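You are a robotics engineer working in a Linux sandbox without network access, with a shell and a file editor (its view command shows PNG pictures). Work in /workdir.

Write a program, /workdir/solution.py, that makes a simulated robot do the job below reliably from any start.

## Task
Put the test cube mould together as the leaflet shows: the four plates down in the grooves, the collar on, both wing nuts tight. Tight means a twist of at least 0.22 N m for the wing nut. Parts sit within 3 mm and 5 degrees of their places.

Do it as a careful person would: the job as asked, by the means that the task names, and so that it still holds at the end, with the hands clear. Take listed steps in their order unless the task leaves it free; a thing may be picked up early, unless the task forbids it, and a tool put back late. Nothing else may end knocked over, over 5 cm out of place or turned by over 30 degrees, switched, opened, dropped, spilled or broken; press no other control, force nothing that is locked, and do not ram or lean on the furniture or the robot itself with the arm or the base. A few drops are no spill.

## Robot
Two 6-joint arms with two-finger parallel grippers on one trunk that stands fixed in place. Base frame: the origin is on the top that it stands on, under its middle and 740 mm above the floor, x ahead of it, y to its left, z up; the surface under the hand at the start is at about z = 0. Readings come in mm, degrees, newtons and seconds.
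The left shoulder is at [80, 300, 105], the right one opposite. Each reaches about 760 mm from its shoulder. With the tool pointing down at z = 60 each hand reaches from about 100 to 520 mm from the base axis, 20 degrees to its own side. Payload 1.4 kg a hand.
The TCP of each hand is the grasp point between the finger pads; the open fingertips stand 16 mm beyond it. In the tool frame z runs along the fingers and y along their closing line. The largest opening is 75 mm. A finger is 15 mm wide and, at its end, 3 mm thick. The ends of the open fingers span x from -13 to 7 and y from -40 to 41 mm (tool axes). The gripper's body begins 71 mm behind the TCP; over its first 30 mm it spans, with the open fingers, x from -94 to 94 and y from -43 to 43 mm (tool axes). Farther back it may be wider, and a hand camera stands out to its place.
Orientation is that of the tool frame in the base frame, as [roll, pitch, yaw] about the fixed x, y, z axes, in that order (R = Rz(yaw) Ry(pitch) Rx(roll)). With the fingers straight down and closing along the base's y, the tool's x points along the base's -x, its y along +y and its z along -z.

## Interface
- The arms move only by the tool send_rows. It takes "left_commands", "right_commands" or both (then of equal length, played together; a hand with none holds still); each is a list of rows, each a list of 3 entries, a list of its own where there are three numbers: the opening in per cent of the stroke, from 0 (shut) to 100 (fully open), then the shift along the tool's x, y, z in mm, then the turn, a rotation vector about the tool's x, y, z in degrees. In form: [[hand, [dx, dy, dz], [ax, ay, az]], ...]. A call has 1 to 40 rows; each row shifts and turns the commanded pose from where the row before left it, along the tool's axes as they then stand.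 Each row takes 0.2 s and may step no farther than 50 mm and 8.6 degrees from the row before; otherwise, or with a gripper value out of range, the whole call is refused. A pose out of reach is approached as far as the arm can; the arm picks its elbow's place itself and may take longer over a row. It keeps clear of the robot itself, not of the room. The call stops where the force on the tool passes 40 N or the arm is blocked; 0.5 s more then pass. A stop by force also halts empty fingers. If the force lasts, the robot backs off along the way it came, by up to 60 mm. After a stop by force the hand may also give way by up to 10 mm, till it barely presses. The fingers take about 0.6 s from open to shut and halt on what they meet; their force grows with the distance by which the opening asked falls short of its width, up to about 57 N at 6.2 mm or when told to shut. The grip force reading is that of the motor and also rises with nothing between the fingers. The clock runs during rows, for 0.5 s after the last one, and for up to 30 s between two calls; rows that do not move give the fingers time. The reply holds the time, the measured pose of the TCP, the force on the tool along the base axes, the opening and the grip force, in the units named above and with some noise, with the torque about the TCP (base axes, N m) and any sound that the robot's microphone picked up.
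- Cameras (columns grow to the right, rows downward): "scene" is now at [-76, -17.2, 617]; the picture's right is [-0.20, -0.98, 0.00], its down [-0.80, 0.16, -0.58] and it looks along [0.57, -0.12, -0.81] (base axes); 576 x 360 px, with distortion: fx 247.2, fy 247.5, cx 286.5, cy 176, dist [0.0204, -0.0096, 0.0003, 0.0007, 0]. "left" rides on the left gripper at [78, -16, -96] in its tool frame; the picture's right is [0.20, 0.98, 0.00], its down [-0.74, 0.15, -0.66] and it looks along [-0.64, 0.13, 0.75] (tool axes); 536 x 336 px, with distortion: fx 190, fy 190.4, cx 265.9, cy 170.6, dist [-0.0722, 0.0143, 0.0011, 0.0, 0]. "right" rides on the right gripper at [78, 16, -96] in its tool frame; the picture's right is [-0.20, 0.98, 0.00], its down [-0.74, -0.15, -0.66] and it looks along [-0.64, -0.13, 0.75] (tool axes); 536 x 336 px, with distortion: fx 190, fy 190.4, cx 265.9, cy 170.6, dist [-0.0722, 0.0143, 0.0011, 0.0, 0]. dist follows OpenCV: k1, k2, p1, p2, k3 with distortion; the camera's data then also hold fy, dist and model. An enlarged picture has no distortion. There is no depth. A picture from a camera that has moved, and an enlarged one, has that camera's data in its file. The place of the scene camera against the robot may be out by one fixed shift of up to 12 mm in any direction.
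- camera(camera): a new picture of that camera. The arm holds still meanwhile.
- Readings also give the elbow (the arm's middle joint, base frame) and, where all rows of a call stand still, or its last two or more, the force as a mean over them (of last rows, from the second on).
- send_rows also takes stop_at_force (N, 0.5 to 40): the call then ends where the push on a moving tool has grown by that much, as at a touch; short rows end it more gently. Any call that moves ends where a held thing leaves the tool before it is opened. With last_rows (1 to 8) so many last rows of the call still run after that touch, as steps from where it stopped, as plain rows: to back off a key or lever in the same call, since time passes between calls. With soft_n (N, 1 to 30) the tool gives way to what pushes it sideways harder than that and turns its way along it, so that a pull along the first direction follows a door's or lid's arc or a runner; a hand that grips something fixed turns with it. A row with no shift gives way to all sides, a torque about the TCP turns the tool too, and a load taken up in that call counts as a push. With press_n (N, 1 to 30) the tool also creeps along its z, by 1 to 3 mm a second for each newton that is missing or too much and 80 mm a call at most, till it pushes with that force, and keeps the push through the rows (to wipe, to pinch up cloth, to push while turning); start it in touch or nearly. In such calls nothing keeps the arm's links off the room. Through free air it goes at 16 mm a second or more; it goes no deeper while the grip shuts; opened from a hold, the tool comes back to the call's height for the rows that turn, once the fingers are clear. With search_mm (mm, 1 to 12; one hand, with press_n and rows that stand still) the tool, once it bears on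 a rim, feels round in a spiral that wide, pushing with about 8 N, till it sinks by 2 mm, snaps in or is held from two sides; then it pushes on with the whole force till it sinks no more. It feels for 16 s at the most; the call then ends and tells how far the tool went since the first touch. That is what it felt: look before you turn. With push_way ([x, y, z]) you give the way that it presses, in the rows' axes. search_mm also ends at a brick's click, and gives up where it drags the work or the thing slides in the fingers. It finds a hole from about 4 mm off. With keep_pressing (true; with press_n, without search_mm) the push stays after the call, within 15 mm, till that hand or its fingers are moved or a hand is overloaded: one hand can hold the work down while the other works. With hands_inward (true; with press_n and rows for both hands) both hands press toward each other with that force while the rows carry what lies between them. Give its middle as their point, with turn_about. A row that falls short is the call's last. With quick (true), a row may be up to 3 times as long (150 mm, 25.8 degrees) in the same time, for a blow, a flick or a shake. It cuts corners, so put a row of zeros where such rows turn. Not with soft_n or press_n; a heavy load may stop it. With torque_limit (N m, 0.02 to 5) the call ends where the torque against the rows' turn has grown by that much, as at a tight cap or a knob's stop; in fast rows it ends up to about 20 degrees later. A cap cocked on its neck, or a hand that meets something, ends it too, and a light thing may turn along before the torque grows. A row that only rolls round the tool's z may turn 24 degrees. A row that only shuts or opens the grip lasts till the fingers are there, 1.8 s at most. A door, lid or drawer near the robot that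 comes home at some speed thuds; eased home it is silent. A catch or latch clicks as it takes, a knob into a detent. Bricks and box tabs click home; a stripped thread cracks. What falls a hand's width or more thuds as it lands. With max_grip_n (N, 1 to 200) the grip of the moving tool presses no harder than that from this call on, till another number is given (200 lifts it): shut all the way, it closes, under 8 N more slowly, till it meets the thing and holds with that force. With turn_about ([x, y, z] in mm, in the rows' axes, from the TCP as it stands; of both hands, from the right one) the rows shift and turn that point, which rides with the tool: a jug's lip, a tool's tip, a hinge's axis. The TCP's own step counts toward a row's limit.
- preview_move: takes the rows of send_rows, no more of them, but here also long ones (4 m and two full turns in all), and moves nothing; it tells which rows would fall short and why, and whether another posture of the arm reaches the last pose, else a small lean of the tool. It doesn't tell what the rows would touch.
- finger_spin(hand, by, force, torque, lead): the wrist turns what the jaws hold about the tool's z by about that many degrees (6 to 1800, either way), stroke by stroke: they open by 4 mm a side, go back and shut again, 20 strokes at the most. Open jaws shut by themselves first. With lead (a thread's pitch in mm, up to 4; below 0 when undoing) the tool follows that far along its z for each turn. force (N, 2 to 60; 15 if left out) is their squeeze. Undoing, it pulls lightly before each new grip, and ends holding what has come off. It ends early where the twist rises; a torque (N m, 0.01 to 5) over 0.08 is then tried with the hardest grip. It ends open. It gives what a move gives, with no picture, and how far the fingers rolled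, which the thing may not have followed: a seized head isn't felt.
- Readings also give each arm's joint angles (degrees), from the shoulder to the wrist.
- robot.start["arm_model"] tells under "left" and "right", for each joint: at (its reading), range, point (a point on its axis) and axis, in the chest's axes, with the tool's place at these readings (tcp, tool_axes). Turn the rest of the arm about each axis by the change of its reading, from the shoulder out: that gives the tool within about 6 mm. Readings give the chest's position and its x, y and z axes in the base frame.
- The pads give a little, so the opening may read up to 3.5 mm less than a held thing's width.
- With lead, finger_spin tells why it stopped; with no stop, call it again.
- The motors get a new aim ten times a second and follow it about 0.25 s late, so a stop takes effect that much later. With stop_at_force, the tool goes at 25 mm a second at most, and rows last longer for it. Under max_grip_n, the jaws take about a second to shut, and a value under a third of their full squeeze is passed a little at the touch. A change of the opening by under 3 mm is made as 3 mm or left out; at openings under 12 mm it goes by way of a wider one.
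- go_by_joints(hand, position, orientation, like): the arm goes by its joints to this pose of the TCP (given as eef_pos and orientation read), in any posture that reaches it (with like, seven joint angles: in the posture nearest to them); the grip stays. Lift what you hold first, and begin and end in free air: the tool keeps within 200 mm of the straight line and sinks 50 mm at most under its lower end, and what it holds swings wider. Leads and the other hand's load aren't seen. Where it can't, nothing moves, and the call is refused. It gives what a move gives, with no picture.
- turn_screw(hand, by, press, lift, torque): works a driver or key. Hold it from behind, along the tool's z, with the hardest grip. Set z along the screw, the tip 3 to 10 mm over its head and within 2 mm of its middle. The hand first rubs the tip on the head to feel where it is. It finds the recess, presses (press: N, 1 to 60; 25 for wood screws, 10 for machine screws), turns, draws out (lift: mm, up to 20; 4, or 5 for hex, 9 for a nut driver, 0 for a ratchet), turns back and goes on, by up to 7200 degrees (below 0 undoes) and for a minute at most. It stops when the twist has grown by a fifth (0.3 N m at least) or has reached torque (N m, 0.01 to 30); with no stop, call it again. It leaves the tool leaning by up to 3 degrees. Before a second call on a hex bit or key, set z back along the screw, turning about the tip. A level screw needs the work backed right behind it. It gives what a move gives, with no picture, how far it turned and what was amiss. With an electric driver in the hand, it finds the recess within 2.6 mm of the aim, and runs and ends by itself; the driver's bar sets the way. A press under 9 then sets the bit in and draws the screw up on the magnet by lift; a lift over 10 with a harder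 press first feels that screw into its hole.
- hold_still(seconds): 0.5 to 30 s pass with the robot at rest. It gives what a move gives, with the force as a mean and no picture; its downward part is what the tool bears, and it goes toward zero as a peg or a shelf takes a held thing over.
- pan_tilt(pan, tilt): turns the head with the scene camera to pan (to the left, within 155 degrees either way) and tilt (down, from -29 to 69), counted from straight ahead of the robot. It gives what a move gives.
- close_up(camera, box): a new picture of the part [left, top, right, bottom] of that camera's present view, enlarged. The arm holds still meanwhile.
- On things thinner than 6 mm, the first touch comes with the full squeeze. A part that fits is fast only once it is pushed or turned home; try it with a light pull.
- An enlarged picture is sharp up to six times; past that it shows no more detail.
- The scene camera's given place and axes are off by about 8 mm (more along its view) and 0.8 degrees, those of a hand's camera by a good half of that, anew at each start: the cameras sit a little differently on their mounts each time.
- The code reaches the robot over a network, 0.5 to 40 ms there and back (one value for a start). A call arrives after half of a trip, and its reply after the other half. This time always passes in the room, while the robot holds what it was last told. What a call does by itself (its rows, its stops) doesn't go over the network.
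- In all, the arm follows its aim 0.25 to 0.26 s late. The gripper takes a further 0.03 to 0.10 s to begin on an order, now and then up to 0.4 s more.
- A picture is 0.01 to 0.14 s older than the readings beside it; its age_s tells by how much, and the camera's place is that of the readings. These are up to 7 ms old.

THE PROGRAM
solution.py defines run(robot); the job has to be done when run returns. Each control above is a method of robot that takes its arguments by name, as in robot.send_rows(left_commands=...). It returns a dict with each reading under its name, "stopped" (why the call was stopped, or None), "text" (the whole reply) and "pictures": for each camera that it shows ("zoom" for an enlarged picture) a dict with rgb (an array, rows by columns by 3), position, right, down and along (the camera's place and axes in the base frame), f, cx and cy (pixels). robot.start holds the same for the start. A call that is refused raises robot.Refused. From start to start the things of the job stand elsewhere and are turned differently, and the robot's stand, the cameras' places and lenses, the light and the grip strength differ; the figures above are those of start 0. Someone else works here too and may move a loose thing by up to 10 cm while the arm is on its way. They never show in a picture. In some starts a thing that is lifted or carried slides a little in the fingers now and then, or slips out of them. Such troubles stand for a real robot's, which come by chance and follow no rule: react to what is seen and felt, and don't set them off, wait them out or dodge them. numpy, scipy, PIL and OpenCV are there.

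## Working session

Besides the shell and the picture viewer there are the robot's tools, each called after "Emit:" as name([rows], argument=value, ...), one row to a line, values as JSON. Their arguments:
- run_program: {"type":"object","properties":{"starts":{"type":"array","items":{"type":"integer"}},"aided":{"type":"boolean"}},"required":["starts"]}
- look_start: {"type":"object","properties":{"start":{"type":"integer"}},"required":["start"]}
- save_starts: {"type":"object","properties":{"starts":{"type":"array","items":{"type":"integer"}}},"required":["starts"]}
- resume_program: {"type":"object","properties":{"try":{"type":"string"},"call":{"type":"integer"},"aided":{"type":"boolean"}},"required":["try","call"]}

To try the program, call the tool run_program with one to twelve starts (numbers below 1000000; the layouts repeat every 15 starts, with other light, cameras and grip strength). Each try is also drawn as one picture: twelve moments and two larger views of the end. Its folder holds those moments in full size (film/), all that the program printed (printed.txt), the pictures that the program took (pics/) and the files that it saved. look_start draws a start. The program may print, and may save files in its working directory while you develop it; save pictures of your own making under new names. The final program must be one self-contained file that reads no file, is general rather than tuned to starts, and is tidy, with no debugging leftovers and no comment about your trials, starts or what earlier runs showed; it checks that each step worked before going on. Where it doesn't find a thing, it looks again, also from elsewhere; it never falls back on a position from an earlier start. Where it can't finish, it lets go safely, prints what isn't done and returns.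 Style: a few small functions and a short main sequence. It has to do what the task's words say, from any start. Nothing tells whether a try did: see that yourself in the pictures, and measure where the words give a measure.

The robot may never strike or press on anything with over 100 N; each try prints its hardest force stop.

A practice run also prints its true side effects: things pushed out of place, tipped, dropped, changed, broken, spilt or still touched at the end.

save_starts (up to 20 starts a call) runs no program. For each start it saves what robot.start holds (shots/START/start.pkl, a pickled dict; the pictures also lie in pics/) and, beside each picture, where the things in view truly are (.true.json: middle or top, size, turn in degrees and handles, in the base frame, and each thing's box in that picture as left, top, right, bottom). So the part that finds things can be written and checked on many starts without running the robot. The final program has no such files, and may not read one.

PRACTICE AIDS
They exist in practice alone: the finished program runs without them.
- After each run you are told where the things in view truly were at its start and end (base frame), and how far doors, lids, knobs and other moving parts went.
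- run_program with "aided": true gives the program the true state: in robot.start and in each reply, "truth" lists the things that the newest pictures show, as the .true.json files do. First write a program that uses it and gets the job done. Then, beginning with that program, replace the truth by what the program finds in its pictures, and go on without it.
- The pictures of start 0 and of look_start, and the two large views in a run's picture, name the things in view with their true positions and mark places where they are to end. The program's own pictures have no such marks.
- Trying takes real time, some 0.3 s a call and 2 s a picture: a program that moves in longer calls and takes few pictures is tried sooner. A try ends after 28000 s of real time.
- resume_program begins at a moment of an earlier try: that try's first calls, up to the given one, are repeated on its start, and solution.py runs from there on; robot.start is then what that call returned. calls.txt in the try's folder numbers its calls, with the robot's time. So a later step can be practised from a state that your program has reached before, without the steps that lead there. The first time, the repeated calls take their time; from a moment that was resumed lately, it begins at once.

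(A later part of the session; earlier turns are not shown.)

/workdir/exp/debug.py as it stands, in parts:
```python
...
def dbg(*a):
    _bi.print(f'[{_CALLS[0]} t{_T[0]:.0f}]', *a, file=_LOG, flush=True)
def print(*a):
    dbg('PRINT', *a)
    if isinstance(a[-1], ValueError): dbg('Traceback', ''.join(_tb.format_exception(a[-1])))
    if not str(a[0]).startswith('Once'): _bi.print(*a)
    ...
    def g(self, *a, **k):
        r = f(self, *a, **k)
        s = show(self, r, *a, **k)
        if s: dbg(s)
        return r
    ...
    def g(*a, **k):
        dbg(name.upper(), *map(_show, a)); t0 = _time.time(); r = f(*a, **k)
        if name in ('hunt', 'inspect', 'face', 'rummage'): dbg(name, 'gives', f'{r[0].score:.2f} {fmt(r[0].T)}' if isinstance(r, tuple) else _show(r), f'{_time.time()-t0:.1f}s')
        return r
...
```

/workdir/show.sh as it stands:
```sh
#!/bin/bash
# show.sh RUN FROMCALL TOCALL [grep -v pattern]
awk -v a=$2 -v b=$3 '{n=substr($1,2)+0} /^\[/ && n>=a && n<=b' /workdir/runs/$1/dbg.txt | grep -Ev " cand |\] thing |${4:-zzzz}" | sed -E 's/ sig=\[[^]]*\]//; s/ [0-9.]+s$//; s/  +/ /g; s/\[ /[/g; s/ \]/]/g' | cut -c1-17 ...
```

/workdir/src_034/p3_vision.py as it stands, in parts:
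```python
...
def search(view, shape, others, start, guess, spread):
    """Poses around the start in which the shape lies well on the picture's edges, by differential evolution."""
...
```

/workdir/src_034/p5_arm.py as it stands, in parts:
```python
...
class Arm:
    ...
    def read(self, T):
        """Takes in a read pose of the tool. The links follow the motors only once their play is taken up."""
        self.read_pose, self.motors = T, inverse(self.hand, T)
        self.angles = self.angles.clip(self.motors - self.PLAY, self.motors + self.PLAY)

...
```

```bash
cd /workdir && ./show.sh 034_start71 165 400 'line |settle|swing|fit#.*plate' | cut -c1-190 | head -150
```

```text
[165 t387] HOME plate
[165 t387] PLAN 1.4 pick right plate(241.2,-206.6,4.1|0.2,-0.1,-178.0) g11
[168 t402] grip right 24 -> 24.0 force 0.1
[178 t423] grip right 0 -> 5.5 force 52.6
[180 t425] held moved [1.1 -0. 2.5 0.4 1.6 0.] w 5.5
[180 t425] PLAN 1.4 insert right (84.0,0.0,8.0|0.0,0.0,-90.0)
[183 t439] fit#84 mould sc=0.71 su=13 (371.7,48.9,1.5|1.3,-0.3,-5.1) d=[6.2 0.4 1.5 1.4 -0.8 -0.6]
[185 t442] fit#85 mould sc=0.72 su=16 (363.7,50.3,0.9|0.2,0.4,-4.1) d=[-1.5 2.1 0.9 0.3 -0. 0.2]
[186 t442] held moved [-0. 0. -0.1 -0.3 0.3 0.] w 5.5
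[189 t446] held moved [0. -0. -0. -0.1 0.1 0.1] w 5.5
[189 t446] fit#92 mould sc=0.70 su=4 (366.4,47.2,0.6|0.2,0.3,-4.2) d=[1.4 -0.6 0.6 0.2 -0.1 0.2]
[189 t446] SIGHT [-1.4 -0.4 57.4 0.1 -0.2 -0.2] ekf [-1.1 1. 58.1 0.2 0. -0.]
[195 t469] corner trace
[195 t469] CORNER [-5.4 2.1 -3.1 0.6 1. 0.3]
[196 t477] WORK plate to 44 False z=[-3.1 -3.] first=[-5.4 2.1 -3.1 0.6 1. 0.3] last=[-3.3 4.6 -3. 1. 1.2 -0.1]
[197 t477] held moved [0.3 0. 0.1 -0. 0.1 0.1] w 5.5
[197 t477] fit#96 mould sc=0.68 su=3 (366.1,46.6,-0.8|-0.1,0.4,-4.3) d=[1.2 -1.1 -0.8 -0. -0.1 0.1]
[197 t477] SIGHT [-4.3 5.6 48.8 0.9 1.4 -0.2] ekf [-3.5 6.8 48.1 1. 1.4 -0.]
[197 t477] DEPTH [-2.7 5.4 49.6 0.9 1.4 -0.2]
[202 t484] held moved [0.4 0.1 0.3 0.1 -0.1 -0.] w 5.5
[202 t484] fit#100 mould sc=0.70 su=2 (364.7,48.5,0.3|0.2,0.5,-4.1) d=[-0.1 0.6 0.4 0.2 0. 0.3]
[202 t484] SIGHT [-1.1 0.4 58.3 0.2 -0.2 -0.3] ekf [-2.1 0.2 58.6 0.2 0. -0.]
[208 t507] corner trace
[208 t507] CORNER [-2.1 -0.5 -4. 0.2 0.8 0.1]
[209 t515] WORK plate to 44 False z=[-4. -3.] first=[-2.1 -0.5 -4. 0.2 0.8 0.1] last=[-5.2 1.4 -3. 0.4 1.4 0.1]
[210 t515] held moved [-0.2 -0.1 -0. -0.1 -0.2 0.2] w 5.5
[210 t515] fit#104 mould sc=0.68 su=3 (365.7,46.6,-1.2|-0.0,0.4,-4.2) d=[0.9 -1. -1.1 -0. 0. 0.2]
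[210 t515] SIGHT [-8. 1. 49.3 0.2 1.9 0.] ekf [-7.4 1.9 48.2 0.2 1.8 0.3]
[210 t515] DEPTH [-7. 0.9 49.7 0.2 1.9 0.]
[215 t522] held moved [0.3 0. 0.3 0.2 0.2 -0.2] w 5.5
[215 t522] fit#108 mould sc=0.71 su=3 (366.4,47.2,0.2|0.2,0.3,-4.2) d=[1.5 -0.6 0.2 0.2 -0.1 0.2]
[215 t522] SIGHT [-1.3 0.4 56.4 0.1 -0.3 -0.1] ekf [-1. 1.9 56.8 0.2 -0.1 0.]
[221 t544] corner trace
[221 t544] CORNER [-3.7 -0. -2.9 0.1 0.9 0.3]
[222 t552] WORK plate to 44 False z=[-2.9 -3.] first=[-3.7 -0. -2.9 0.1 0.9 0.3] last=[-4.9 -0.2 -3. -0.2 1. 0.2]
[223 t552] held moved [-0. -0. 0.2 -0.1 0.1 0.1] w 5.5
[223 t552] fit#112 mould sc=0.69 su=3 (365.9,46.8,-1.4|-0.0,0.4,-4.2) d=[1. -0.9 -1.3 0. -0. 0.2]
[223 t552] SIGHT [-5.9 1.5 49.2 -0.2 1.2 -0.] ekf [-5.4 2.5 48. -0.2 1.2 0.2]
[223 t552] DEPTH [-4.9 1.4 49.7 -0.2 1.2 -0.]
[225 t556] fit#113 mould sc=0.72 su=5 (366.1,47.1,-0.6|-0.0,0.3,-4.4) d=[1.1 -0.6 -0.5 -0. -0.1 -0.]
[229 t560] held moved [0. 0. 0.2 0.1 -0.3 -0.1] w 5.5
[229 t560] fit#117 mould sc=0.71 su=1 (365.1,47.7,0.3|0.2,0.5,-4.2) d=[0.2 -0.1 0.3 0.2 0.1 0.2]
[229 t560] SIGHT [-1.4 1.2 59.7 0.4 0.2 -0.1] ekf [-1.6 1.5 59.9 0.3 0.4 0.1]
[234 t582] corner trace
[234 t582] CORNER [-5.8 5.1 -2.5 0.7 1.4 0.1]
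[235 t590] WORK plate to 44 False z=[-2.5 -2.2] first=[-5.8 5.1 -2.5 0.7 1.4 0.1] last=[-6.3 3.8 -2.2 0.3 1.2 -0.1]
[236 t590] held moved [-0.5 -0. 0.1 -0. -0.5 0.] w 5.5
[236 t590] fit#121 mould sc=0.69 su=2 (364.2,47.9,-1.1|-0.0,0.5,-4.2) d=[-0.7 0.2 -1. 0. 0. 0.3]
[236 t590] SIGHT [-6.7 5.2 49.9 0.2 1.9 0.1] ekf [-7.2 4.4 48.9 0.2 1.9 0.4]
[236 t590] DEPTH [-6.6 5.2 50. 0.2 1.9 0.1]
[241 t597] held moved [0.1 0. 0.4 0. 0.4 -0.1] w 5.5
[241 t597] fit#125 mould sc=0.71 su=4 (363.6,48.6,0.5|0.2,0.5,-4.1) d=[-1.3 0.7 0.6 0.2 0.1 0.4]
[241 t597] SIGHT [-0.2 -0.1 56.9 0. -0.7 -0.2] ekf [-1.3 -1.4 57.3 -0.1 -0.4 0.2]
[247 t620] corner trace
[247 t620] CORNER [-3.1 1.2 -3.1 0.3 0.7 0.1]
[248 t628] WORK plate to 44 False z=[-3.1 -2.4] first=[-3.1 1.2 -3.1 0.3 0.7 0.1] last=[-4. 1.6 -2.4 0.5 1.3 -0.1]
[249 t628] held moved [-0.3 -0.1 -0.2 -0.1 -0.5 0.1] w 5.5
[249 t628] fit#129 mould sc=0.69 su=1 (365.0,47.4,-0.8|0.0,0.5,-4.2) d=[0.1 -0.4 -0.7 0.1 0.1 0.3]
[249 t628] SIGHT [-5.7 1.2 49.8 0.4 2. -0.6] ekf [-5.7 1.3 49. 0.3 2.1 -0.4]
[249 t628] DEPTH [-5.5 1.1 49.9 0.4 2. -0.6]
[254 t635] held moved [0.1 0. 0.2 0.1 0.1 -0.1] w 5.5
[254 t635] fit#133 mould sc=0.72 su=1 (365.1,47.2,-0.3|0.1,0.5,-4.3) d=[0.2 -0.6 -0.3 0.2 0.1 0.1]
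[254 t635] SIGHT [-3.2 1.6 59.7 0.4 0.1 0.1] ekf [-2.8 1.9 59.3 0.3 0.3 0.2]
[260 t657] corner trace
[260 t657] CORNER [-4. 0.6 -2.9 0.2 1.2 0.1]
[261 t666] WORK plate to 44 False z=[-2.9 -1.3] first=[-4. 0.6 -2.9 0.2 1.2 0.1] last=[-4.7 1.3 -1.3 0.6 1.5 -0.1]
[262 t666] held moved [-0.2 -0.1 0. -0.1 -0.3 0.2] w 5.5
[262 t666] fit#137 mould sc=0.69 su=1 (365.4,46.9,-0.5|-0.0,0.5,-4.3) d=[0.5 -0.7 -0.5 -0. 0.1 0.1]
[262 t666] SIGHT [-7.1 1.5 49.9 0.3 1.9 0.1] ekf [-6.5 2.1 49.3 0.3 1.9 0.2]
[262 t666] DEPTH [-6.9 1.5 50. 0.3 1.9 0.1]
[264 t669] fit#138 mould sc=0.72 su=1 (365.2,47.5,-0.4|-0.0,0.4,-4.4) d=[0.3 -0.2 -0.3 0. 0. -0.]
[268 t673] held moved [0.1 0. 0.3 0.1 0.4 -0.1] w 5.5
[268 t673] fit#142 mould sc=0.72 su=5 (363.5,48.9,-0.1|0.2,0.5,-4.0) d=[-1.3 1. -0. 0.2 0.1 0.4]
[268 t673] SIGHT [0. 0.8 57.2 0.1 -0.8 -0.4] ekf [-1.4 -0.5 57. 0. -0.6 0.]
[274 t696] corner trace
[274 t696] CORNER [-2.4 0.8 -2.7 0.2 1.1 0.1]
[275 t704] WORK plate to 44 False z=[-2.7 -1.5] first=[-2.4 0.8 -2.7 0.2 1.1 0.1] last=[-3.9 0.8 -1.5 0.3 0.9 0.2]
[276 t704] held moved [-0.2 -0. 0.1 -0.1 -0.1 0.1] w 5.5
[276 t704] fit#146 mould sc=0.70 su=2 (364.3,48.0,-0.9|0.1,0.5,-4.2) d=[-0.6 0.2 -0.8 0.1 0. 0.3]
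[276 t704] SIGHT [-7. 0.6 49.9 0.2 1.2 0.2] ekf [-7.6 -0. 49.1 0.2 1.2 0.4]
[276 t704] DEPTH [-6.9 0.6 50. 0.2 1.2 0.2]
[281 t711] held moved [0.2 -0. 0.2 0.1 0.4 -0.] w 5.5
[281 t711] fit#150 mould sc=0.71 su=1 (364.8,48.0,0.2|0.2,0.5,-4.3) d=[-0.1 0.2 0.2 0.2 0.1 0.2]
[281 t711] SIGHT [0.3 2.1 58.4 0.4 -0.6 -0.3] ekf [0. 2. 58.5 0.3 -0.4 -0.1]
[286 t733] corner trace
[286 t733] CORNER [-4.2 0.4 -2.8 -0.1 1.2 0.]
[287 t741] WORK plate to 44 False z=[-2.8 -2.5] first=[-4.2 0.4 -2.8 -0.1 1.2 0.] last=[-5.4 0.2 -2.5 0.1 1.4 0.1]
[288 t741] held moved [-0.2 0. 0.1 -0.1 -0.1 0.] w 5.5
[288 t741] fit#154 mould sc=0.69 su=2 (364.4,47.9,-1.2|0.0,0.4,-4.2) d=[-0.5 0.2 -1.1 0.1 -0. 0.2]
[288 t741] SIGHT [-5.7 1.7 49.4 -0.1 1.7 0.5] ekf [-6.2 1.2 48.3 -0.1 1.7 0.7]
[288 t741] DEPTH [-4.9 1.7 49.8 -0.1 1.7 0.5]
[293 t748] held moved [0.2 -0. 0.3 0.1 0.2 -0.] w 5.5
[293 t748] fit#158 mould sc=0.71 su=3 (364.0,48.9,0.2|0.2,0.5,-4.1) d=[-0.9 1. 0.3 0.2 0.1 0.3]
[293 t748] SIGHT [-1.1 2.4 57.7 0.5 -0.4 0.] ekf [-2.3 1.4 57.8 0.4 -0.2 0.3]
[299 t771] corner trace
[299 t771] CORNER [-2.9 1.2 -3.5 0.3 0.9 0.2]
[300 t779] WORK plate to 44 False z=[-3.5 -1.7] first=[-2.9 1.2 -3.5 0.3 0.9 0.2] last=[-4.7 1.9 -1.7 0.6 1.3 0.2]
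[301 t779] held moved [-0.2 -0.1 -0.2 -0.1 -0.4 0.2] w 5.5
[301 t779] fit#162 mould sc=0.69 su=1 (364.9,47.6,-0.6|0.1,0.4,-4.3) d=[-0.1 -0.2 -0.6 0.1 0. 0.1]
[301 t779] SIGHT [-8. 1.7 49.8 0.3 1.8 1.2] ekf [-7.9 1.6 49.2 0.3 1.9 1.4]
[301 t779] DEPTH [-7.7 1.6 49.9 0.3 1.8 1.2]
[303 t783] fit#163 mould sc=0.72 su=0 (365.0,47.9,0.1|-0.0,0.4,-4.4) d=[0. 0.2 0.2 0. -0. -0.]
[303 t783] TROUBLE the plate does not go in
[303 t783] PRINT Once more: the plate does not go in
[303 t783] PLAN 5.4 insert right (84.0,0.0,8.0|0.0,0.0,-90.0)
[305 t786] fit#164 mould sc=0.71 su=4 (364.9,47.1,0.5|0.0,0.4,-4.5) d=[-0.1 -0.7 0.6 0. -0.1 -0.1]
[307 t790] fit#165 mould sc=0.72 su=9 (364.1,49.3,-0.1|0.1,0.5,-4.3) d=[-0.8 1.5 -0. 0.2 0. 0.1]
[308 t790] held moved [0.1 0.1 0.3 0.1 0.2 -0.2] w 5.5
[310 t792] held moved [0. -0. 0.4 -0. 0.5 0.1] w 5.5
[310 t792] fit#172 mould sc=0.71 su=2 (366.0,47.1,-0.4|0.0,0.4,-4.5) d=[1.2 -0.5 -0.3 0.1 -0.1 -0.1]
[310 t792] SIGHT [-2.2 0.4 57.7 -0.2 -0.7 0.3] ekf [-1.7 1.6 57.5 -0.1 -0.6 0.2]
[315 t814] corner trace
[315 t814] CORNER [-2.5 -0.1 -3.3 -0.2 1.1 0.1]
[316 t822] WORK plate to 44 False z=[-3.3 -1.6] first=[-2.5 -0.1 -3.3 -0.2 1.1 0.1] last=[-2.7 2.6 -1.6 1. 0.9 0.2]
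[317 t822] held moved [-0.2 -0. 0.1 0. -0.3 -0.] w 5.5
[317 t822] fit#176 mould sc=0.69 su=2 (365.8,46.7,-0.7|0.0,0.3,-4.4) d=[1. -0.8 -0.6 0. -0.1 0.]
[317 t822] SIGHT [-4. 3.6 49.2 0.9 1.2 0.1] ekf [-3.2 4.6 48.8 1. 1.3 0.1]
[317 t822] DEPTH [-3. 3.5 49.7 0.9 1.2 0.1]
[322 t829] held moved [0.1 0. 0.3 0.1 -0.1 -0.] w 5.5
[322 t829] fit#180 mould sc=0.71 su=2 (364.5,48.4,0.5|0.2,0.4,-4.2) d=[-0.3 0.7 0.6 0.2 -0. 0.3]
[322 t829] SIGHT [-0.9 -0.4 54.6 -0.2 -0.2 -0.3] ekf [-1.9 -0.8 55.3 -0.1 -0.1 -0.1]
[328 t851] corner trace
[328 t851] CORNER [-2.8 2.9 -2.7 0.5 0.9 0.2]
[329 t860] WORK plate to 44 False z=[-2.7 -2.5] first=[-2.8 2.9 -2.7 0.5 0.9 0.2] last=[-3.2 2.7 -2.5 0.8 1. 0.2]
[330 t860] held moved [-1.6 -0. -0.9 0. -3. -0.2] w 5.5
[330 t860] fit#184 mould sc=0.70 su=2 (365.5,46.8,-1.0|0.0,0.4,-4.4) d=[0.7 -0.7 -1. 0. -0.1 0.1]
[330 t860] SIGHT [-8. 2.8 51.2 0.8 4.1 0.5] ekf [-7.4 3.6 50.3 0.9 4.2 0.6]
[330 t860] DEPTH [-9.5 3. 50.4 0.8 4.1 0.5]
[335 t866] held moved [0.1 0. 0.1 -0.1 1. -0.] w 5.5
[335 t866] fit#188 mould sc=0.72 su=1 (364.5,48.1,-0.3|0.1,0.4,-4.1) d=[-0.3 0.5 -0.2 0.2 -0. 0.3]
[335 t866] SIGHT [0.6 -0. 56. -0.2 -1.2 0.1] ekf [-0.2 -0.3 55.7 -0.2 -1.1 0.4]
[341 t890] corner trace
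[341 t890] CORNER [-5.6 2.1 -0.7 0.6 1.2 0.3]
[342 t898] WORK plate to 44 False z=[-0.7 -0.6] first=[-5.6 2.1 -0.7 0.6 1.2 0.3] last=[-5. 2.8 -0.6 0.6 1.1 0.1]
[343 t898] held moved [-0. -0.1 0.2 -0.1 0.2 0.1] w 5.5
[343 t898] fit#192 mould sc=0.71 su=2 (365.9,46.6,-1.2|-0.1,0.4,-4.4) d=[1.1 -0.9 -1.1 -0. -0.1 0.1]
[343 t898] SIGHT [-7.6 2.8 50.6 0.4 1.1 1.1] ekf [-6.9 4. 49.6 0.4 1. 1.2]
[343 t898] DEPTH [-8.4 2.9 50.2 0.4 1.1 1.1]
[345 t901] fit#193 mould sc=0.73 su=2 (365.7,47.1,-0.2|-0.0,0.3,-4.5) d=[0.8 -0.3 -0.1 -0. -0.2 -0.]
[349 t905] held moved [0.1 0.1 0. -0. 0.6 -0.1] w 5.5
[349 t905] fit#197 mould sc=0.72 su=2 (364.1,48.4,0.7|0.1,0.4,-4.2) d=[-0.7 0.7 0.7 0.2 0. 0.2]
[349 t905] SIGHT [-1.5 -1.3 57.5 -0.1 -0.7 0.1] ekf [-2.4 -2. 58.2 -0.1 -0.5 0.3]
[355 t928] corner trace
[355 t928] CORNER [-4.5 3.5 -2.9 0.6 1. 0.3]
[356 t936] WORK plate to 44 False z=[-2.9 -2.3] first=[-4.5 3.5 -2.9 0.6 1. 0.3] last=[-4.4 4.9 -2.3 1.1 1.2 -0.1]
[357 t936] held moved [0.2 0. 0.1 0. 0.3 -0.] w 5.5
[357 t936] fit#201 mould sc=0.69 su=1 (365.0,47.0,-0.9|-0.0,0.4,-4.4) d=[0.2 -0.6 -0.8 0. 0. 0.]
[357 t936] SIGHT [-5.2 5.6 49.6 1.1 1. 0.3] ekf [-4.7 5.8 48.7 1.1 1.1 0.4]
[357 t936] DEPTH [-4.7 5.5 49.9 1.1 1. 0.3]
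[362 t943] held moved [0.1 0. 0.1 -0. -0. 0.1] w 5.5
```

```bash
cd /workdir && cat > exp/pstat.py <<'EOF'
import re,sys,glob
rows=[]
for f in sorted(sum([glob.glob(f'runs/{r}_start*/dbg.txt') for r in sys.argv[1:]],[])):
    L=open(f).read().split('\n'); g=None; cur=None
    for i,l in enumerate(L):
        m=re.search(r'PLAN \S+ (pick|hand_over) (\w+) (plate)?.* (g\d+)',l)
        if m: g=m[4]
        m=re.search(r'\[(\d+) t\d+\] PLAN \S+ insert (\w+) +\((\S+?),0.0,8.0\|0.0,0.0,(\S+?)\)',l)
        if m: cur=dict(run=f[5:-8],call=m[1],hand=m[2],x=m[3],yaw=m[4],g=g,tries=[],q=None,T=None); rows.append(cur)
        elif 'PLAN' in l: cur=None
        if cur:
            m=re.search(r'swing \w+ n=\d+ to \[(.*?)\]',l)
            if m and not cur['tries'] and cur['hand'] in l: cur['q']=[round(float(x)) for x in m[1].split()]
            m=re.search(r'settle \w+ \((.*?)\)',l)
            if m and not cur['T']: cur['T']=m[1]
            m=re.search(r'CORNER \[(.*?)\]',l)
            if m: cur['tries'].append([float(x) for x in m[1].split()][:3])
for r in rows:
    print(r['run'],r['call'],r['hand'][0],r['x'],r['g'],r['q'],r['T'],len(r['tries']),' '.join(str(t) for t in r['tries'][:2]))
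import collections
print(collections.Counter(len(r['tries']) for r in rows))
EOF
python3 - 031 032 034 < exp/pstat.py > tmp/pstat.txt; tail -1 tmp/pstat.txt; awk '{ for(i=1;i<=NF;i++) if ($i ~ /\|/) n=$(i+1); if (n>2) print }' tmp/pstat.txt | cut -c1-200; sed -n '/^\[195 t469\] corner trace/,+3p;/^\[208 t507\] corner trace/,+3p;/^\[221 t544\] corner trace/,+3p' runs/034_start71/dbg.txt; sed -n 1,176p src/p4_things.py | grep -n -A32 "class Grasp"
```

```text
Counter({1: 102, 2: 20, 3: 8, 9: 5, 0: 3, 8: 3, 5: 3, 4: 2, 6: 1, 7: 1})
031_start48 138 l 28.0 g3 [64, -22, 124, 60, 111, 50] 181.4,117.4,112.9|179.9,27.1,168.9 6 [3.6, 0.6, -3.2] [3.5, 0.5, -2.6]
031_start48 344 l 84.0 g11 [62, -42, 137, 57, 120, 43] 191.7,172.8,113.2|179.9,39.5,168.8 8 [-8.1, -0.5, -1.8] [-10.3, -0.7, -2.1]
031_start51 179 r 28.0 g9 [34, 2, 104, 48, 93, 6] 350.2,-108.8,118.0|179.6,26.6,-153.2 5 [-5.1, -0.1, -1.0] [-4.4, -0.3, -1.2]
031_start52 262 r 84.0 g1 [29, 39, 52, 78, 82, -32] 451.5,-88.1,114.1|-179.9,14.4,-118.2 5 [2.9, 1.1, -1.8] [1.9, 0.6, -0.9]
031_start59 178 r -84.0 g5 [49, -27, 132, 46, 63, -39] 179.6,-85.4,112.3|179.4,39.6,-85.2 3 [7.9, -1.3, -1.4] [9.4, -0.5, -1.3]
031_start68 258 l -84.0 g1 [30, 5, 99, 64, 93, 14] 319.3,145.4,116.8|179.5,15.5,164.1 3 [0.8, 0.4, -2.3] [-0.1, -0.2, -0.9]
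031_start68 386 l 84.0 g11 [-6, -16, 125, 35, 76, -18] 365.6,307.2,114.7|-179.9,38.7,164.3 3 [-10.7, -2.9, -0.1] [-11.3, -2.8, -0.7]
032_start55 241 r -84.0 g5 [78, 41, 57, 43, 100, 12] 199.7,241.2,112.8|179.7,39.4,-117.8 9 [7.4, 1.4, -2.4] [8.6, 2.1, -1.4]
032_start58 129 r -84.0 g1 [75, 8, 96, 63, 97, 30] 141.3,17.1,114.7|179.4,14.3,-135.7 3 [-0.2, 1.1, -0.6] [0.3, 0.3, -2.2]
032_start60 121 r -84.0 g3 [64, 39, 53, 71, 110, 50] 290.4,117.4,118.9|179.6,28.6,-168.8 5 [2.9, 0.1, -2.1] [3.4, -0.1, -2.1]
032_start60 231 r 28.0 g1 [50, 26, 73, 70, 98, 38] 315.5,7.6,113.6|179.3,13.5,-169.3 3 [1.3, 0.5, -0.3] [0.6, 0.2, -1.9]
032_start66 193 r -84.0 g9 [53, 10, 95, 51, 101, 23] 301.4,-7.7,112.6|-179.8,26.5,-152.7 4 [-6.1, 0.4, -0.9] [-5.0, -1.0, -1.3]
032_start83 217 l -84.0 g1 [31, 4, 101, 62, 94, 13] 321.4,144.9,113.8|179.4,13.6,162.8 3 [-1.3, 0.4, -2.8] [-4.8, -0.5, -1.0]
032_start83 275 l 84.0 g5 [-6, -17, 125, 35, 76, -19] 366.7,306.9,114.8|179.2,39.1,162.7 3 [11.3, 1.7, -1.3] [9.6, 2.0, -1.4]
034_start71 180 r 84.0 g11 [34, 37, 62, 54, 59, -44] 449.1,35.9,113.4|179.4,40.9,-94.7 9 [-5.4, 2.1, -3.1] [-2.1, -0.5, -4.0]
034_start71 303 r 84.0 g11 [35, 37, 62, 53, 60, -44] 449.4,38.8,112.9|179.6,40.7,-94.3 7 [-2.5, -0.1, -3.3] [-2.8, 2.9, -2.7]
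034_start71 411 r -28.0 g7 [52, 38, 54, 76, 82, -33] 337.9,46.3,114.3|179.8,14.2,-94.6 9 [-3.4, 3.4, -1.2] [-2.2, 1.4, -2.0]
034_start71 528 r -28.0 g7 [52, 38, 55, 75, 83, -33] 337.8,45.3,115.4|-179.9,14.2,-94.6 9 [-1.5, -0.7, -2.0] [-1.3, -0.6, -1.0]
034_start77 137 r -84.0 g1 [67, 21, 80, 66, 92, 11] 207.4,51.8,113.5|179.6,13.1,-124.7 3 [0.9, 0.3, -0.8] [1.8, -0.0, -1.7]
034_start77 190 r 84.0 g1 [42, 22, 78, 66, 86, -13] 346.2,-42.8,114.2|179.3,13.7,-124.9 4 [0.9, 0.9, -0.7] [1.7, 1.2, -1.2]
034_start78 145 l 28.0 g9 [64, -22, 124, 61, 111, 50] 182.4,117.7,113.6|179.6,26.6,168.8 8 [-3.9, -0.7, -2.8] [-3.2, 0.0, -2.8]
034_start78 294 l 84.0 g11 [64, -41, 137, 58, 121, 45] 190.2,173.1,111.9|179.0,39.9,168.5 8 [-7.4, -1.6, -2.5] [-6.2, -1.4, -2.1]
034_start85 212 r -84.0 g5 [77, 41, 57, 44, 99, 12] 200.6,241.4,117.1|179.9,39.1,-117.9 9 [6.3, 2.1, -1.8] [7.2, 1.5, -1.7]
[195 t469] corner trace
 [[-0.2  1.6 51.5  0.4  9.4  1.9  3.2 -6.6 -2.6]
 [-5.4  2.1 46.9  0.6  1.   0.3  2.1 -3.5 -1. ]]
[195 t469] CORNER [-5.4  2.1 -3.1  0.6  1.   0.3]
[208 t507] corner trace
 [[ 2.9 -1.5 48.5 -0.3  8.7  1.8  3.8 -6.4 -3. ]
 [-2.1 -0.5 46.   0.2  0.8  0.1  1.1  2.3  4.1]]
[208 t507] CORNER [-2.1 -0.5 -4.   0.2  0.8  0.1]
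[221 t544] corner trace
 [[ 2.   0.1 50.2 -0.3  8.7  1.8  4.2 -5.5 -2.2]
 [-3.7 -0.  47.1  0.1  0.9  0.3  0.6  2.5  5.6]]
[221 t544] CORNER [-3.7 -0.  -2.9  0.1  0.9  0.3]
8:class Grasp:
9-    """A hold on a part: the fingers come down the z of a frame and close along its y, leaning about that line.
10-
11-    T is the tool's pose in the part's frame, and seating what it costs to put the part in its place so:
12-    a camera that hangs low hardly tells where the part is over that place.
13-    """
14-
15-    def __init__(self, frame, lean, width, room, cost, seats):
16-        self.T = frame @ turn(y=180 + lean) @ pose(-TOUCH)
17-        self.width, self.opening, self.cost = width, min(width + room, 75), cost + abs(lean) / 30
18-        self.seating = np.inf if not seats else 0 if lean > -45 else -lean / 3
19-
20-
21-def grasps(frame, leans, width, room, cost=0., seats=False, offset=lambda lean: shift()):
22-    """Grasps both ways round; offset moves the frame for each lean."""
23-    return [Grasp(frame @ way @ offset(lean), lean, width, room, cost, seats) for way in (np.eye(4), HALF_TURN) for lean in leans]
24-
25-
26-def shallow(lean):
27-    """Keeps the lowest corner of a leaning finger at the same depth."""
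28-    return shift(z=abs(lean) / 12)
29-
30-
31-def between_sides(lean):
32-    """Keeps the slanting back of a finger off the mould's side."""
33-    return shift(-(lean + 26) / 6, 0, max(lean, 0) / 5)
34-
35-
36-LEANS = (0, -13, 13, -26, 26, -39)
37-WING_LEANS = np.r_[-143:144:13, -84.5, -71.5, 71.5, 84.5]
38-WING_TIPS, HUB = shift(z=17) @ turn(z=90), shift(z=9)
39-
40-
```

```bash
cd /workdir && cat > exp/pstat2.py <<'EOF'
import re,sys,glob,collections
LE=(0,-13,13,-26,26,-39)
S=collections.defaultdict(list); first=collections.defaultdict(list)
for f in sorted(sum([glob.glob(f'runs/{r}_start*/dbg.txt') for r in sys.argv[1:]],[])):
    L=open(f).read().split('\n'); g=None; n=0
    for i,l in enumerate(L):
        m=re.search(r'PLAN \S+ (pick|hand_over) (\w+) (plate)?.* g(\d+)',l)
        if m: g=int(m[4]); n=0
        if 'corner trace' in l:
            a=[float(x) for x in re.sub(r'[\[\]]',' ',L[i+1]).split()]; b=[float(x) for x in re.sub(r'[\[\]]',' ',L[i+2]).split()]
            w=next(x for x in L[i:i+12] if 'WORK' in x or 'TROUBLE' in x)
            if 'WORK' not in w or g>11: continue
            ok='True' in w; lean=LE[g%6]; drift=(1 if lean<0 else -1)*(1 if g<6 else -1) if lean else (1 if g<6 else -1)
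            key=(lean, 'with' if a[4]*drift>0 else 'against')
            S[key].append(ok)
            if n==0: first[key].append((ok,b[0]*drift,b[2]-50))
            n+=1
for k in sorted(S): print(k, f'all {sum(S[k])}/{len(S[k])}', f'first {sum(x[0] for x in first[k])}/{len(first[k])}', [f'{x[1]:.0f}' for x in first[k] if not x[0]])
EOF
python3 - 028 031 032 034 < exp/pstat2.py
```

```text
(-39, 'against') all 13/76 first 2/15 ['6', '9', '6', '8', '13', '8', '11', '7', '10', '11', '5', '7', '6']
(-39, 'with') all 5/5 first 3/3 []
(-26, 'against') all 12/38 first 4/12 ['4', '2', '6', '4', '5', '3', '6', '4']
(-26, 'with') all 1/1 first 1/1 []
(-13, 'against') all 94/145 first 30/51 ['3', '2', '2', '2', '3', '1', '-3', '1', '-0', '1', '1', '-0', '1', '-1', '3', '1', '1', '-0', '1', '2', '0']
(-13, 'with') all 25/25 first 12/12 []
(0, 'against') all 68/72 first 60/64 ['1', '0', '-2', '-9']
(0, 'with') all 13/13 first 13/13 []
(13, 'against') all 11/12 first 7/8 ['6']
(13, 'with') all 7/7 first 7/7 []
```

```bash
cd /workdir && grep -h -B3 -A6 "out of reach" runs/034_start114/dbg.txt runs/034_start90/dbg.txt | grep -v "fit#" | cut -c1-230; echo; grep -h -B6 -A8 "STOPPED.*force" runs/034_start77/dbg.txt | grep -v "fit#" | cut -c1-200 | head -70
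```

```text
[406 t1030] grip right 0 -> 37.8 force 51.9
[407 t1033] SCREW right (145.7,-200.8,86.0|-0.2,0.1,-77.7) want 82.5 step 7.5 -> 81.5 False twist [-0.04, -0.05, 0.0] -> [0.0, -0.37, 0.09] dz 0.3 w 37.8 F=[-0.2  5.3 -1.8]
[408 t1035] grip right 57 -> 56.7 force 0.1
[409 t1037]    text: send_rows right hand out of reach, approached as far as the arm can: row 7 (row 7: joint 4 at its end (1 is at the shoulder); short by 5.0 mm and 0.0 degrees)
[409 t1037] TROUBLE the right arm fell short of its aim
[409 t1037] PRINT Once more: the right arm fell short of its aim
[410 t1038] grip right 34 -> 33.9 force 0.1
[412 t1045] swing right n=1 to [ 37.9 -10.1 115.8  86.9  86.   16.7] miss [ 0.1 -0.1  0.1 -0.2  0.   0.1]
--
[516 t1186] HOME nut
[516 t1186] PLAN 30.6 pick left nut(128.3,218.2,7.8|90.0,1.1,-77.2) g20 5.3s
[517 t1192] grip left 52 -> 51.8 force 0.1
[519 t1208]    text: send_rows left hand out of reach, approached as far as the arm can: row 28 (row 28: the arm would meet the robot's body; short by 8.0 mm and 1.0 degrees)
[519 t1208] TROUBLE the left arm fell short of its aim
[519 t1208] PRINT Once more: the left arm fell short of its aim
[520 t1208] REFUSED go_by_joints it found no way there; nothing moved
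[521 t1212] swing left n=2 to [ 17.2 -16.2 126.2  89.2  71.3  24.7] miss [ 0.3 -0.3  1.  -0.9  0.8  1. ]
[521 t1212] PLAN 29.5 pick left nut(128.3,218.2,7.8|90.0,1.1,-77.2) g20 5.4s
[522 t1219] grip left 52 -> 51.8 force 0.0
--
[530 t1230]   line left  miss [-0.1 -0.5  3.2 -0.1  0.  -0. ] F=[ 4.9 -0.9 11.8] w=51.5 
[530 t1230] TOUCH aim 2.5000000000000018 at 5.7
[531 t1231] grip left 0 -> 37.8 force 56.8
[532 t1233]    text: send_rows left hand out of reach, approached as far as the arm can: row 6 (row 6: the arm would meet the robot's body; short by 4.0 mm and 0.0 degrees)
[532 t1233] TROUBLE the left arm fell short of its aim
[532 t1233] PRINT Once more: the left arm fell short of its aim
[532 t1233] PLAN 18.6 set_down left (448.9,70.1,8.0|90.0,0.0,-12.8) 7.1s
[535 t1252] swing left n=3 to [17.3 38.3 79.4 60.  62.2 95.1] miss [ 0.   0.2 -0.1 -0.1  0.1 -0.3]

[322 t782]   line left  miss [-1.1  0.2 -1.1  0.1  0.5 -0. ] F=[-0.8  0.3  1.9] w=51.9 
[323 t783]   line left  miss [-1.3  0.2  0.   0.   0.6 -0. ] F=[-2.3  0.9  7.8] w=51.9 
[324 t784]   line left  miss [-2.2  0.6 -0.6  0.1  0.6 -0.1] F=[-6.5  2.8 17. ] w=51.9 
[325 t786]   line left  miss [-2.5  0.5  0.3  0.   0.6 -0.2] F=[-8.4  5.5 22.2] w=51.9 
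[326 t787]   line left  miss [-2.6  0.5  1.2  0.1  0.8 -0.2] F=[-16.1   9.6  30.1] w=51.5 
[326 t787] TOUCH aim -3.5 at -2.3
[327 t787] STOPPED send_rows stopped in row 1 (left hand): the force on the tool passed its limit at 44 N (the readings are from after the stop); the commanded pose is now the measured one
[327 t787]    text: send_rows stops so far: 1, the hardest at 44 N
[327 t787] grip left 0 -> 41.7 force 0.1
[328 t788]    text: send_rows stops so far: 1, the hardest at 44 N
[328 t788] grip left 52 -> 51.5 force 0.0
[329 t791]    text: send_rows stops so far: 1, the hardest at 44 N
[329 t791] TROUBLE the nut was not caught
[329 t791] PRINT Once more: the nut was not caught
[330 t795]    text: send_rows stops so far: 1, the hardest at 44 N
--
[354 t853]    text: send_rows stops so far: 1, the hardest at 44 N
[354 t853]   line left  miss [-1.1  0.  -0.1 -0.   0.4  0.1] F=[-5.6  2.9 10.8] w=51.5 
[355 t854]    text: send_rows stops so far: 1, the hardest at 44 N
[355 t854]   line left  miss [-1.6 -0.   0.2 -0.2  0.5  0.1] F=[-5.6  3.4 13.3] w=51.5 
[356 t856]    text: send_rows stops so far: 1, the hardest at 44 N
[356 t856]   line left  miss [-1.9  0.4  0.4 -0.1  0.7  0.2] F=[-11.7   7.7  17.1] w=51.5 
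[357 t857] STOPPED send_rows stopped in row 3 (left hand): the force on the tool passed its limit at 45 N (the readings are from after the stop); the commanded pose is now the measured one
[357 t857]    text: send_rows stops so far: 2, the hardest at 45 N
[357 t857]   line left  miss [-2.   0.5  1.9 -0.1  0.7  0.2] F=[-6.8  5.5  8.7] w=51.5 stopped in row 3 (left hand): the force on the tool passed its limit at 45 N (the readings are from after the sto
[357 t857] TOUCH aim -3.5 at -1.5
[358 t858]    text: send_rows stops so far: 2, the hardest at 45 N
[358 t858] grip left 0 -> 37.8 force 57.9
[359 t860]    text: send_rows stops so far: 2, the hardest at 45 N
```

```bash
cd /workdir && ./show.sh 034_start77 305 362 'stops so far' | cut -c1-150 | grep -v "fit#.*mould" | head -70; cat > exp/tstat.py <<'EOF'
import re,sys,glob
for f in sorted(sum([glob.glob(f'runs/{r}_start*/dbg.txt') for r in sys.argv[1:]],[])):
    L=[l for l in open(f).read().split('\n') if 'stops so far' not in l]
    for i,l in enumerate(L):
        if 'TOUCH aim' in l:
            j=i-1; tr=[]
            while ' line ' in L[j] or 'STOPPED' in L[j]:
                m=re.search(r'miss \[(.*?)\] F=\[(.*?)\]',L[j])
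                if m: tr.append((float(m[1].split()[2]),float(m[2].split()[2])))
                j-=1
            tr=tr[::-1]
            print(f[5:-8],l.split()[0],l.split('TOUCH')[1][:9],max(t[1] for t in tr),tr)
EOF
python3 - 032 034 < exp/tstat.py | sort -k5 -n -r | head -30 | cut -c1-200;  python3 - 032 034 < exp/tstat.py | wc -l
```

```text
[305 t724] line right miss [-0.3 -0.6 -0.8 -0.3 0.2 0.1] F=[-2.8 -4.7 -4.7] w=67.9 
[305 t724] settle right (276.9,9.2,94.8|179.3,0.9,-34.0) miss [-0.3 -0.6 -0.8 -0.3 0.2 0.1]
[307 t740] WORK collar to 10 True z=[2.7 -1.8 -6.3] first=[-0.1 0.7 2.7 0.3 0. 0.1] last=[1.4 0.1 -6.3 0.1 -0.2 0.]
[308 t742] line right {'stop_at_force': 25} miss [-1.1 0.6 2.1 -0.1 0.2 0.2] F=[-0.4 -1.1 -0.9] w=67.9 
[308 t742] WORK collar to 2 True z=[-15.9] first=[1.3 0.1 -15.9 0.2 -0.1 0.2] last=[1.3 0.1 -15.9 0.2 -0.1 0.2]
[308 t742] RELEASE right (277.8,7.9,57.4|0.3,-0.2,145.7) base(277.5,7.8,-0.6|-0.3,0.2,-34.3)
[309 t743] grip right 75 -> 74.9 force 0.1
[311 t745] fit#170 collar sc=0.85 su=2 (277.0,9.7,57.6|0.3,-0.4,146.0) d=[-0.8 1.7 0.2 0.1 0.1 0.3]
[311 t745] HOME collar
[311 t745] PLAN 2.1 pick left nut(303.4,200.5,7.8|89.8,8.2,-117.6) g15
[313 t761] swing right n=1 to [-35. -15. 85. 80. 57. 103.] miss [0. -0.4 1.1 -0.1 0.8 0.2]
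[314 t762] grip left 52 -> 51.9 force 0.0
[316 t775] swing left n=1 to [19.4 -30.5 150.5 22.5 85. -6.5] miss [0.1 0.5 -0.9 0.9 0.3 0.1]
[317 t775] fit#171 nut sc=0.69 su=41 (306.1,199.1,9.7|90.8,1.7,-117.8) d=[2.7 -1.3 1.7 -6.2 2.2 -0.2]
[318 t777] line left {'stop_at_force': 25} miss [-1. -0.2 -1. 0.1 0.4 -0.1] F=[0. -0.9 1.8] w=51.9 
[319 t778] line left miss [-0.4 -0.4 -0.2 -0. 0.1 -0.1] F=[1.1 -0.6 -1.] w=51.9 
[319 t778] settle left (282.9,211.2,35.2|180.0,38.2,152.2) miss [-0.4 -0.4 -0.2 -0. 0.1 -0.1]
[320 t780] line left {'stop_at_force': 22} miss [-0.5 0. -1. -0.1 -0.1 -0.] F=[-1.7 0.3 0.8] w=51.9 
[321 t781] line left miss [0.6 -0.4 -0.5 -0.1 -0.1 -0.] F=[0.9 0.9 -3.7] w=51.9 
[321 t781] settle left (282.9,211.2,21.9|180.0,38.2,152.2) miss [0.6 -0.4 -0.5 -0.1 -0.1 -0.]
[322 t782] line left miss [-1.1 0.2 -1.1 0.1 0.5 -0.] F=[-0.8 0.3 1.9] w=51.9 
[323 t783] line left miss [-1.3 0.2 0. 0. 0.6 -0.] F=[-2.3 0.9 7.8] w=51.9 
[324 t784] line left miss [-2.2 0.6 -0.6 0.1 0.6 -0.1] F=[-6.5 2.8 17.] w=51.9 
[325 t786] line left miss [-2.5 0.5 0.3 0. 0.6 -0.2] F=[-8.4 5.5 22.2] w=51.9 
[326 t787] line left miss [-2.6 0.5 1.2 0.1 0.8 -0.2] F=[-16.1 9.6 30.1] w=51.5 
[326 t787] TOUCH aim -3.5 at -2.3
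[327 t787] STOPPED send_rows stopped in row 1 (left hand): the force on the tool passed its limit at 44 N (the readings are from after the stop); the 
[327 t787] grip left 0 -> 41.7 force 0.1
[328 t788] grip left 52 -> 51.5 force 0.0
[329 t791] TROUBLE the nut was not caught
[329 t791] PRINT Once more: the nut was not caught
[330 t795] swing left n=2 to [18.8 -33.2 136.5 39. 84.4 -6.9] miss [0.1 0.6 -0.2 1.1 0.4 -0.]
[330 t795] HUNT nut(303.5,200.4,6.9|90.2,1.9,-117.8)
[332 t804] swing left n=1 to [63. -6.5 104.4 78.5 123.4 -67.1] miss [-0.9 0.2 -0.5 -0.3 -1.7 -0.5]
[334 t804] traces left [293. 204.]
[335 t809] swing left n=1 to [51.1 -16.3 124.9 48.9 120.3 -61.9] miss [0.3 -0.3 0.3 0.6 0.2 0.1]
[338 t815] swing left n=1 to [60. 20.2 92.2 77.7 130.9 -40.7] miss [0.2 -0.3 0.9 -1.3 -0. -0.8]
[341 t820] swing left n=1 to [17.5 21.5 76.9 79.1 86.5 -62.] miss [0.2 0.3 -0.2 0.3 1. 0.9]
[344 t820] VERDICT#173 at [293. 204.3 12.] merit 0.91 score 0.63 (304.4,199.8,11.0|-110.9,0.1,60.1) mid [294.8 205.3 6.8]
[344 t820] hunt gives 
[344 t820] PLAN 3.9 pick left nut(304.4,199.8,11.0|-110.9,0.1,60.1) g52
[345 t836] grip left 52 -> 51.9 force 0.1
[347 t846] swing left n=1 to [18.1 -30.8 152.3 19.7 82.6 -9.2] miss [-0. -0.1 -0.5 1. 0.3 -0.5]
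[348 t846] fit#174 nut sc=0.72 su=5 (305.8,197.5,12.6|-115.4,-0.2,60.3) d=[1.8 -2.5 0.8 -2. -4.1 0.2]
[349 t848] line left {'stop_at_force': 25} miss [-0.8 1.3 1.1 0.2 -0. -0.3] F=[2.1 -0.3 1.3] w=51.9 
[350 t849] line left miss [0.5 -0. 1.2 -0. -0.3 -0.1] F=[1.3 0.6 2.2] w=51.9 
[351 t850] line left miss [-0.3 -0.1 0.1 -0.2 0. 0.2] F=[0.5 0. 1.2] w=51.9 
[351 t850] settle left (285.7,209.0,32.5|180.0,43.8,150.4) miss [-0.3 -0.1 0.1 -0.2 0. 0.2]
[352 t851] line left {'stop_at_force': 22} miss [-0.1 0.3 0.4 0.3 0.1 0.3] F=[-0.9 1.4 2.6] w=51.9 
[352 t851] settle left (285.7,209.0,23.2|180.0,43.8,150.4) miss [-0.1 0.3 0.4 0.3 0.1 0.3]
[353 t852] line left miss [-0.6 0.2 -0.1 0.1 0.4 0.2] F=[0.2 -1.1 1.7] w=51.9 
[354 t853] line left miss [-1.1 0. -0.1 -0. 0.4 0.1] F=[-5.6 2.9 10.8] w=51.5 
[355 t854] line left miss [-1.6 -0. 0.2 -0.2 0.5 0.1] F=[-5.6 3.4 13.3] w=51.5 
[356 t856] line left miss [-1.9 0.4 0.4 -0.1 0.7 0.2] F=[-11.7 7.7 17.1] w=51.5 
[357 t857] STOPPED send_rows stopped in row 3 (left hand): the force on the tool passed its limit at 45 N (the readings are from after the stop); the 
[357 t857] line left miss [-2. 0.5 1.9 -0.1 0.7 0.2] F=[-6.8 5.5 8.7] w=51.5 stopped in row 3 (left hand): the force on the tool passed its limit at 4
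[357 t857] TOUCH aim -3.5 at -1.5
[358 t858] grip left 0 -> 37.8 force 57.9
[360 t860] fit#175 nut sc=0.66 su=1 (312.2,197.3,45.0|-116.9,-0.7,60.9) d=[0.4 -0.2 -0. 0.5 0.2 0.1]
[360 t860] fit#176 nut sc=0.65 su=2 (312.6,197.1,44.9|-116.9,-0.7,61.0) d=[0.9 -0.4 -0.1 0.6 0.1 0.2]
[360 t860] fit#177 nut sc=0.67 su=1 (313.3,196.8,44.9|-117.1,-0.9,61.3) d=[1.6 -0.7 -0.2 0.6 -0.1 0.5]
[360 t860] held moved [-0.3 0. 0.4 -0.3 0.4 0.2] w 37.8
[360 t860] PLAN 2.8 insert left (-120.0,0.0,85.5|0.0,0.0,-165.0)
[362 t878] swing left n=3 to [28.1 -16. 153.3 18.4 21.2 116.] miss [0.1 -0.4 0.9 -1.9 0.5 0.7]
034_start77 [326  aim -3.5 30.1 [(-1.1, 1.9), (0.0, 7.8), (-0.6, 17.0), (0.3, 22.2), (1.2, 30.1)]
034_start77 [357  aim -3.5 17.1 [(-0.1, 1.7), (-0.1, 10.8), (0.2, 13.3), (0.4, 17.1), (1.9, 8.7)]
034_start95 [496  aim 1.0  15.5 [(-1.3, 1.6), (0.1, 10.5), (1.4, 15.5)]
032_start65 [450  aim -0.5 15.1 [(-0.0, 2.3), (0.0, 2.0), (1.3, 5.5), (2.2, 15.1)]
034_start95 [537  aim -2.0 14.6 [(0.0, 0.6), (0.2, 1.8), (0.7, 4.2), (1.8, 14.6)]
032_start65 [478  aim 2.5  14.4 [(4.4, 14.4)]
032_start66 [378  aim -0.5 14.3 [(-0.6, 8.7), (0.3, 11.9), (1.6, 14.3)]
034_start85 [502  aim -0.5 13.9 [(-0.2, 4.9), (0.8, 7.9), (1.8, 13.9)]
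032_start74 [522  aim 1.0  13.7 [(2.6, 8.6), (3.6, 13.7)]
032_start61 [344  aim -0.5 13.6 [(3.8, 11.3), (4.8, 13.6), (6.5, 10.5)]
034_start85 [363  aim -3.5 13.5 [(-0.6, 4.0), (0.4, 2.5), (1.6, 3.4), (3.0, 5.3), (3.1, 13.5)]
034_start113 [200  aim -2.0 13.5 [(-0.5, 1.4), (1.0, -1.0), (1.7, 5.8), (2.3, 13.5)]
032_start60 [317  aim -3.5 13.1 [(-0.4, -1.1), (-0.2, -0.8), (1.3, 6.1), (2.6, 7.5), (3.6, 13.1)]
032_start84 [507  aim -3.5 12.8 [(-0.0, 2.4), (-0.1, 3.3), (1.7, 0.9), (2.5, 8.0), (3.9, 12.8)]
034_start104 [275  aim -2.0 12.7 [(0.3, 1.6), (-0.0, 7.8), (1.2, 6.4), (2.5, 12.7)]
032_start47 [280  aim -0.5 12.7 [(1.1, 1.7), (0.8, 1.8), (1.2, 12.7)]
034_start78 [413  aim -3.5 12.6 [(-1.8, -0.6), (-0.8, 0.3), (0.2, 4.0), (1.7, 7.9), (3.0, 12.6)]
034_start71 [927  aim -0.5 12.4 [(3.0, 6.8), (4.2, 8.6), (5.5, 12.4)]
032_start83 [552  aim 2.5  12.3 [(-0.5, 0.8), (2.4, 12.3)]
034_start91 [317  aim -2.0 11.9 [(-0.6, -1.1), (-0.7, 2.6), (0.5, 3.1), (1.2, 11.9)]
034_start90 [530  aim 2.50 11.8 [(3.2, 11.8)]
032_start58 [460  aim -2.0 11.8 [(-0.2, 2.0), (0.6, 0.3), (1.7, 8.8), (2.7, 11.8)]
034_start85 [425  aim -0.5 11.6 [(-0.6, 1.7), (0.5, 5.8), (1.5, 11.6)]
032_start61 [273  aim -5.0 11.5 [(-0.5, 1.4), (-0.5, 3.7), (0.4, 6.6), (0.7, 8.0), (2.0, 8.3), (3.3, 11.5)]
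032_start61 [693  aim -3.5 11.4 [(0.2, 2.0), (-0.7, 2.3), (1.9, -0.5), (0.4, 5.1), (1.5, 7.5), (1.6, 11.4)]
032_start61 [564  aim 2.5  11.4 [(5.1, 11.4)]
032_start57 [275  aim 1.0  11.4 [(0.9, 3.6), (2.2, 11.4)]
032_start61 [659  aim -2.0 11.3 [(-0.7, 2.5), (0.2, 2.4), (0.2, 7.0), (1.3, 8.1), (2.3, 11.3)]
032_start61 [749  aim -3.5 11.2 [(2.4, 1.7), (1.5, 1.0), (1.2, 1.1), (1.4, 0.5), (2.0, 3.3), (2.0, 11.2)]
032_start55 [941  aim -0.5 11.2 [(-0.3, 2.0), (0.6, 3.1), (1.7, 6.2), (2.8, 11.2)]
130
```

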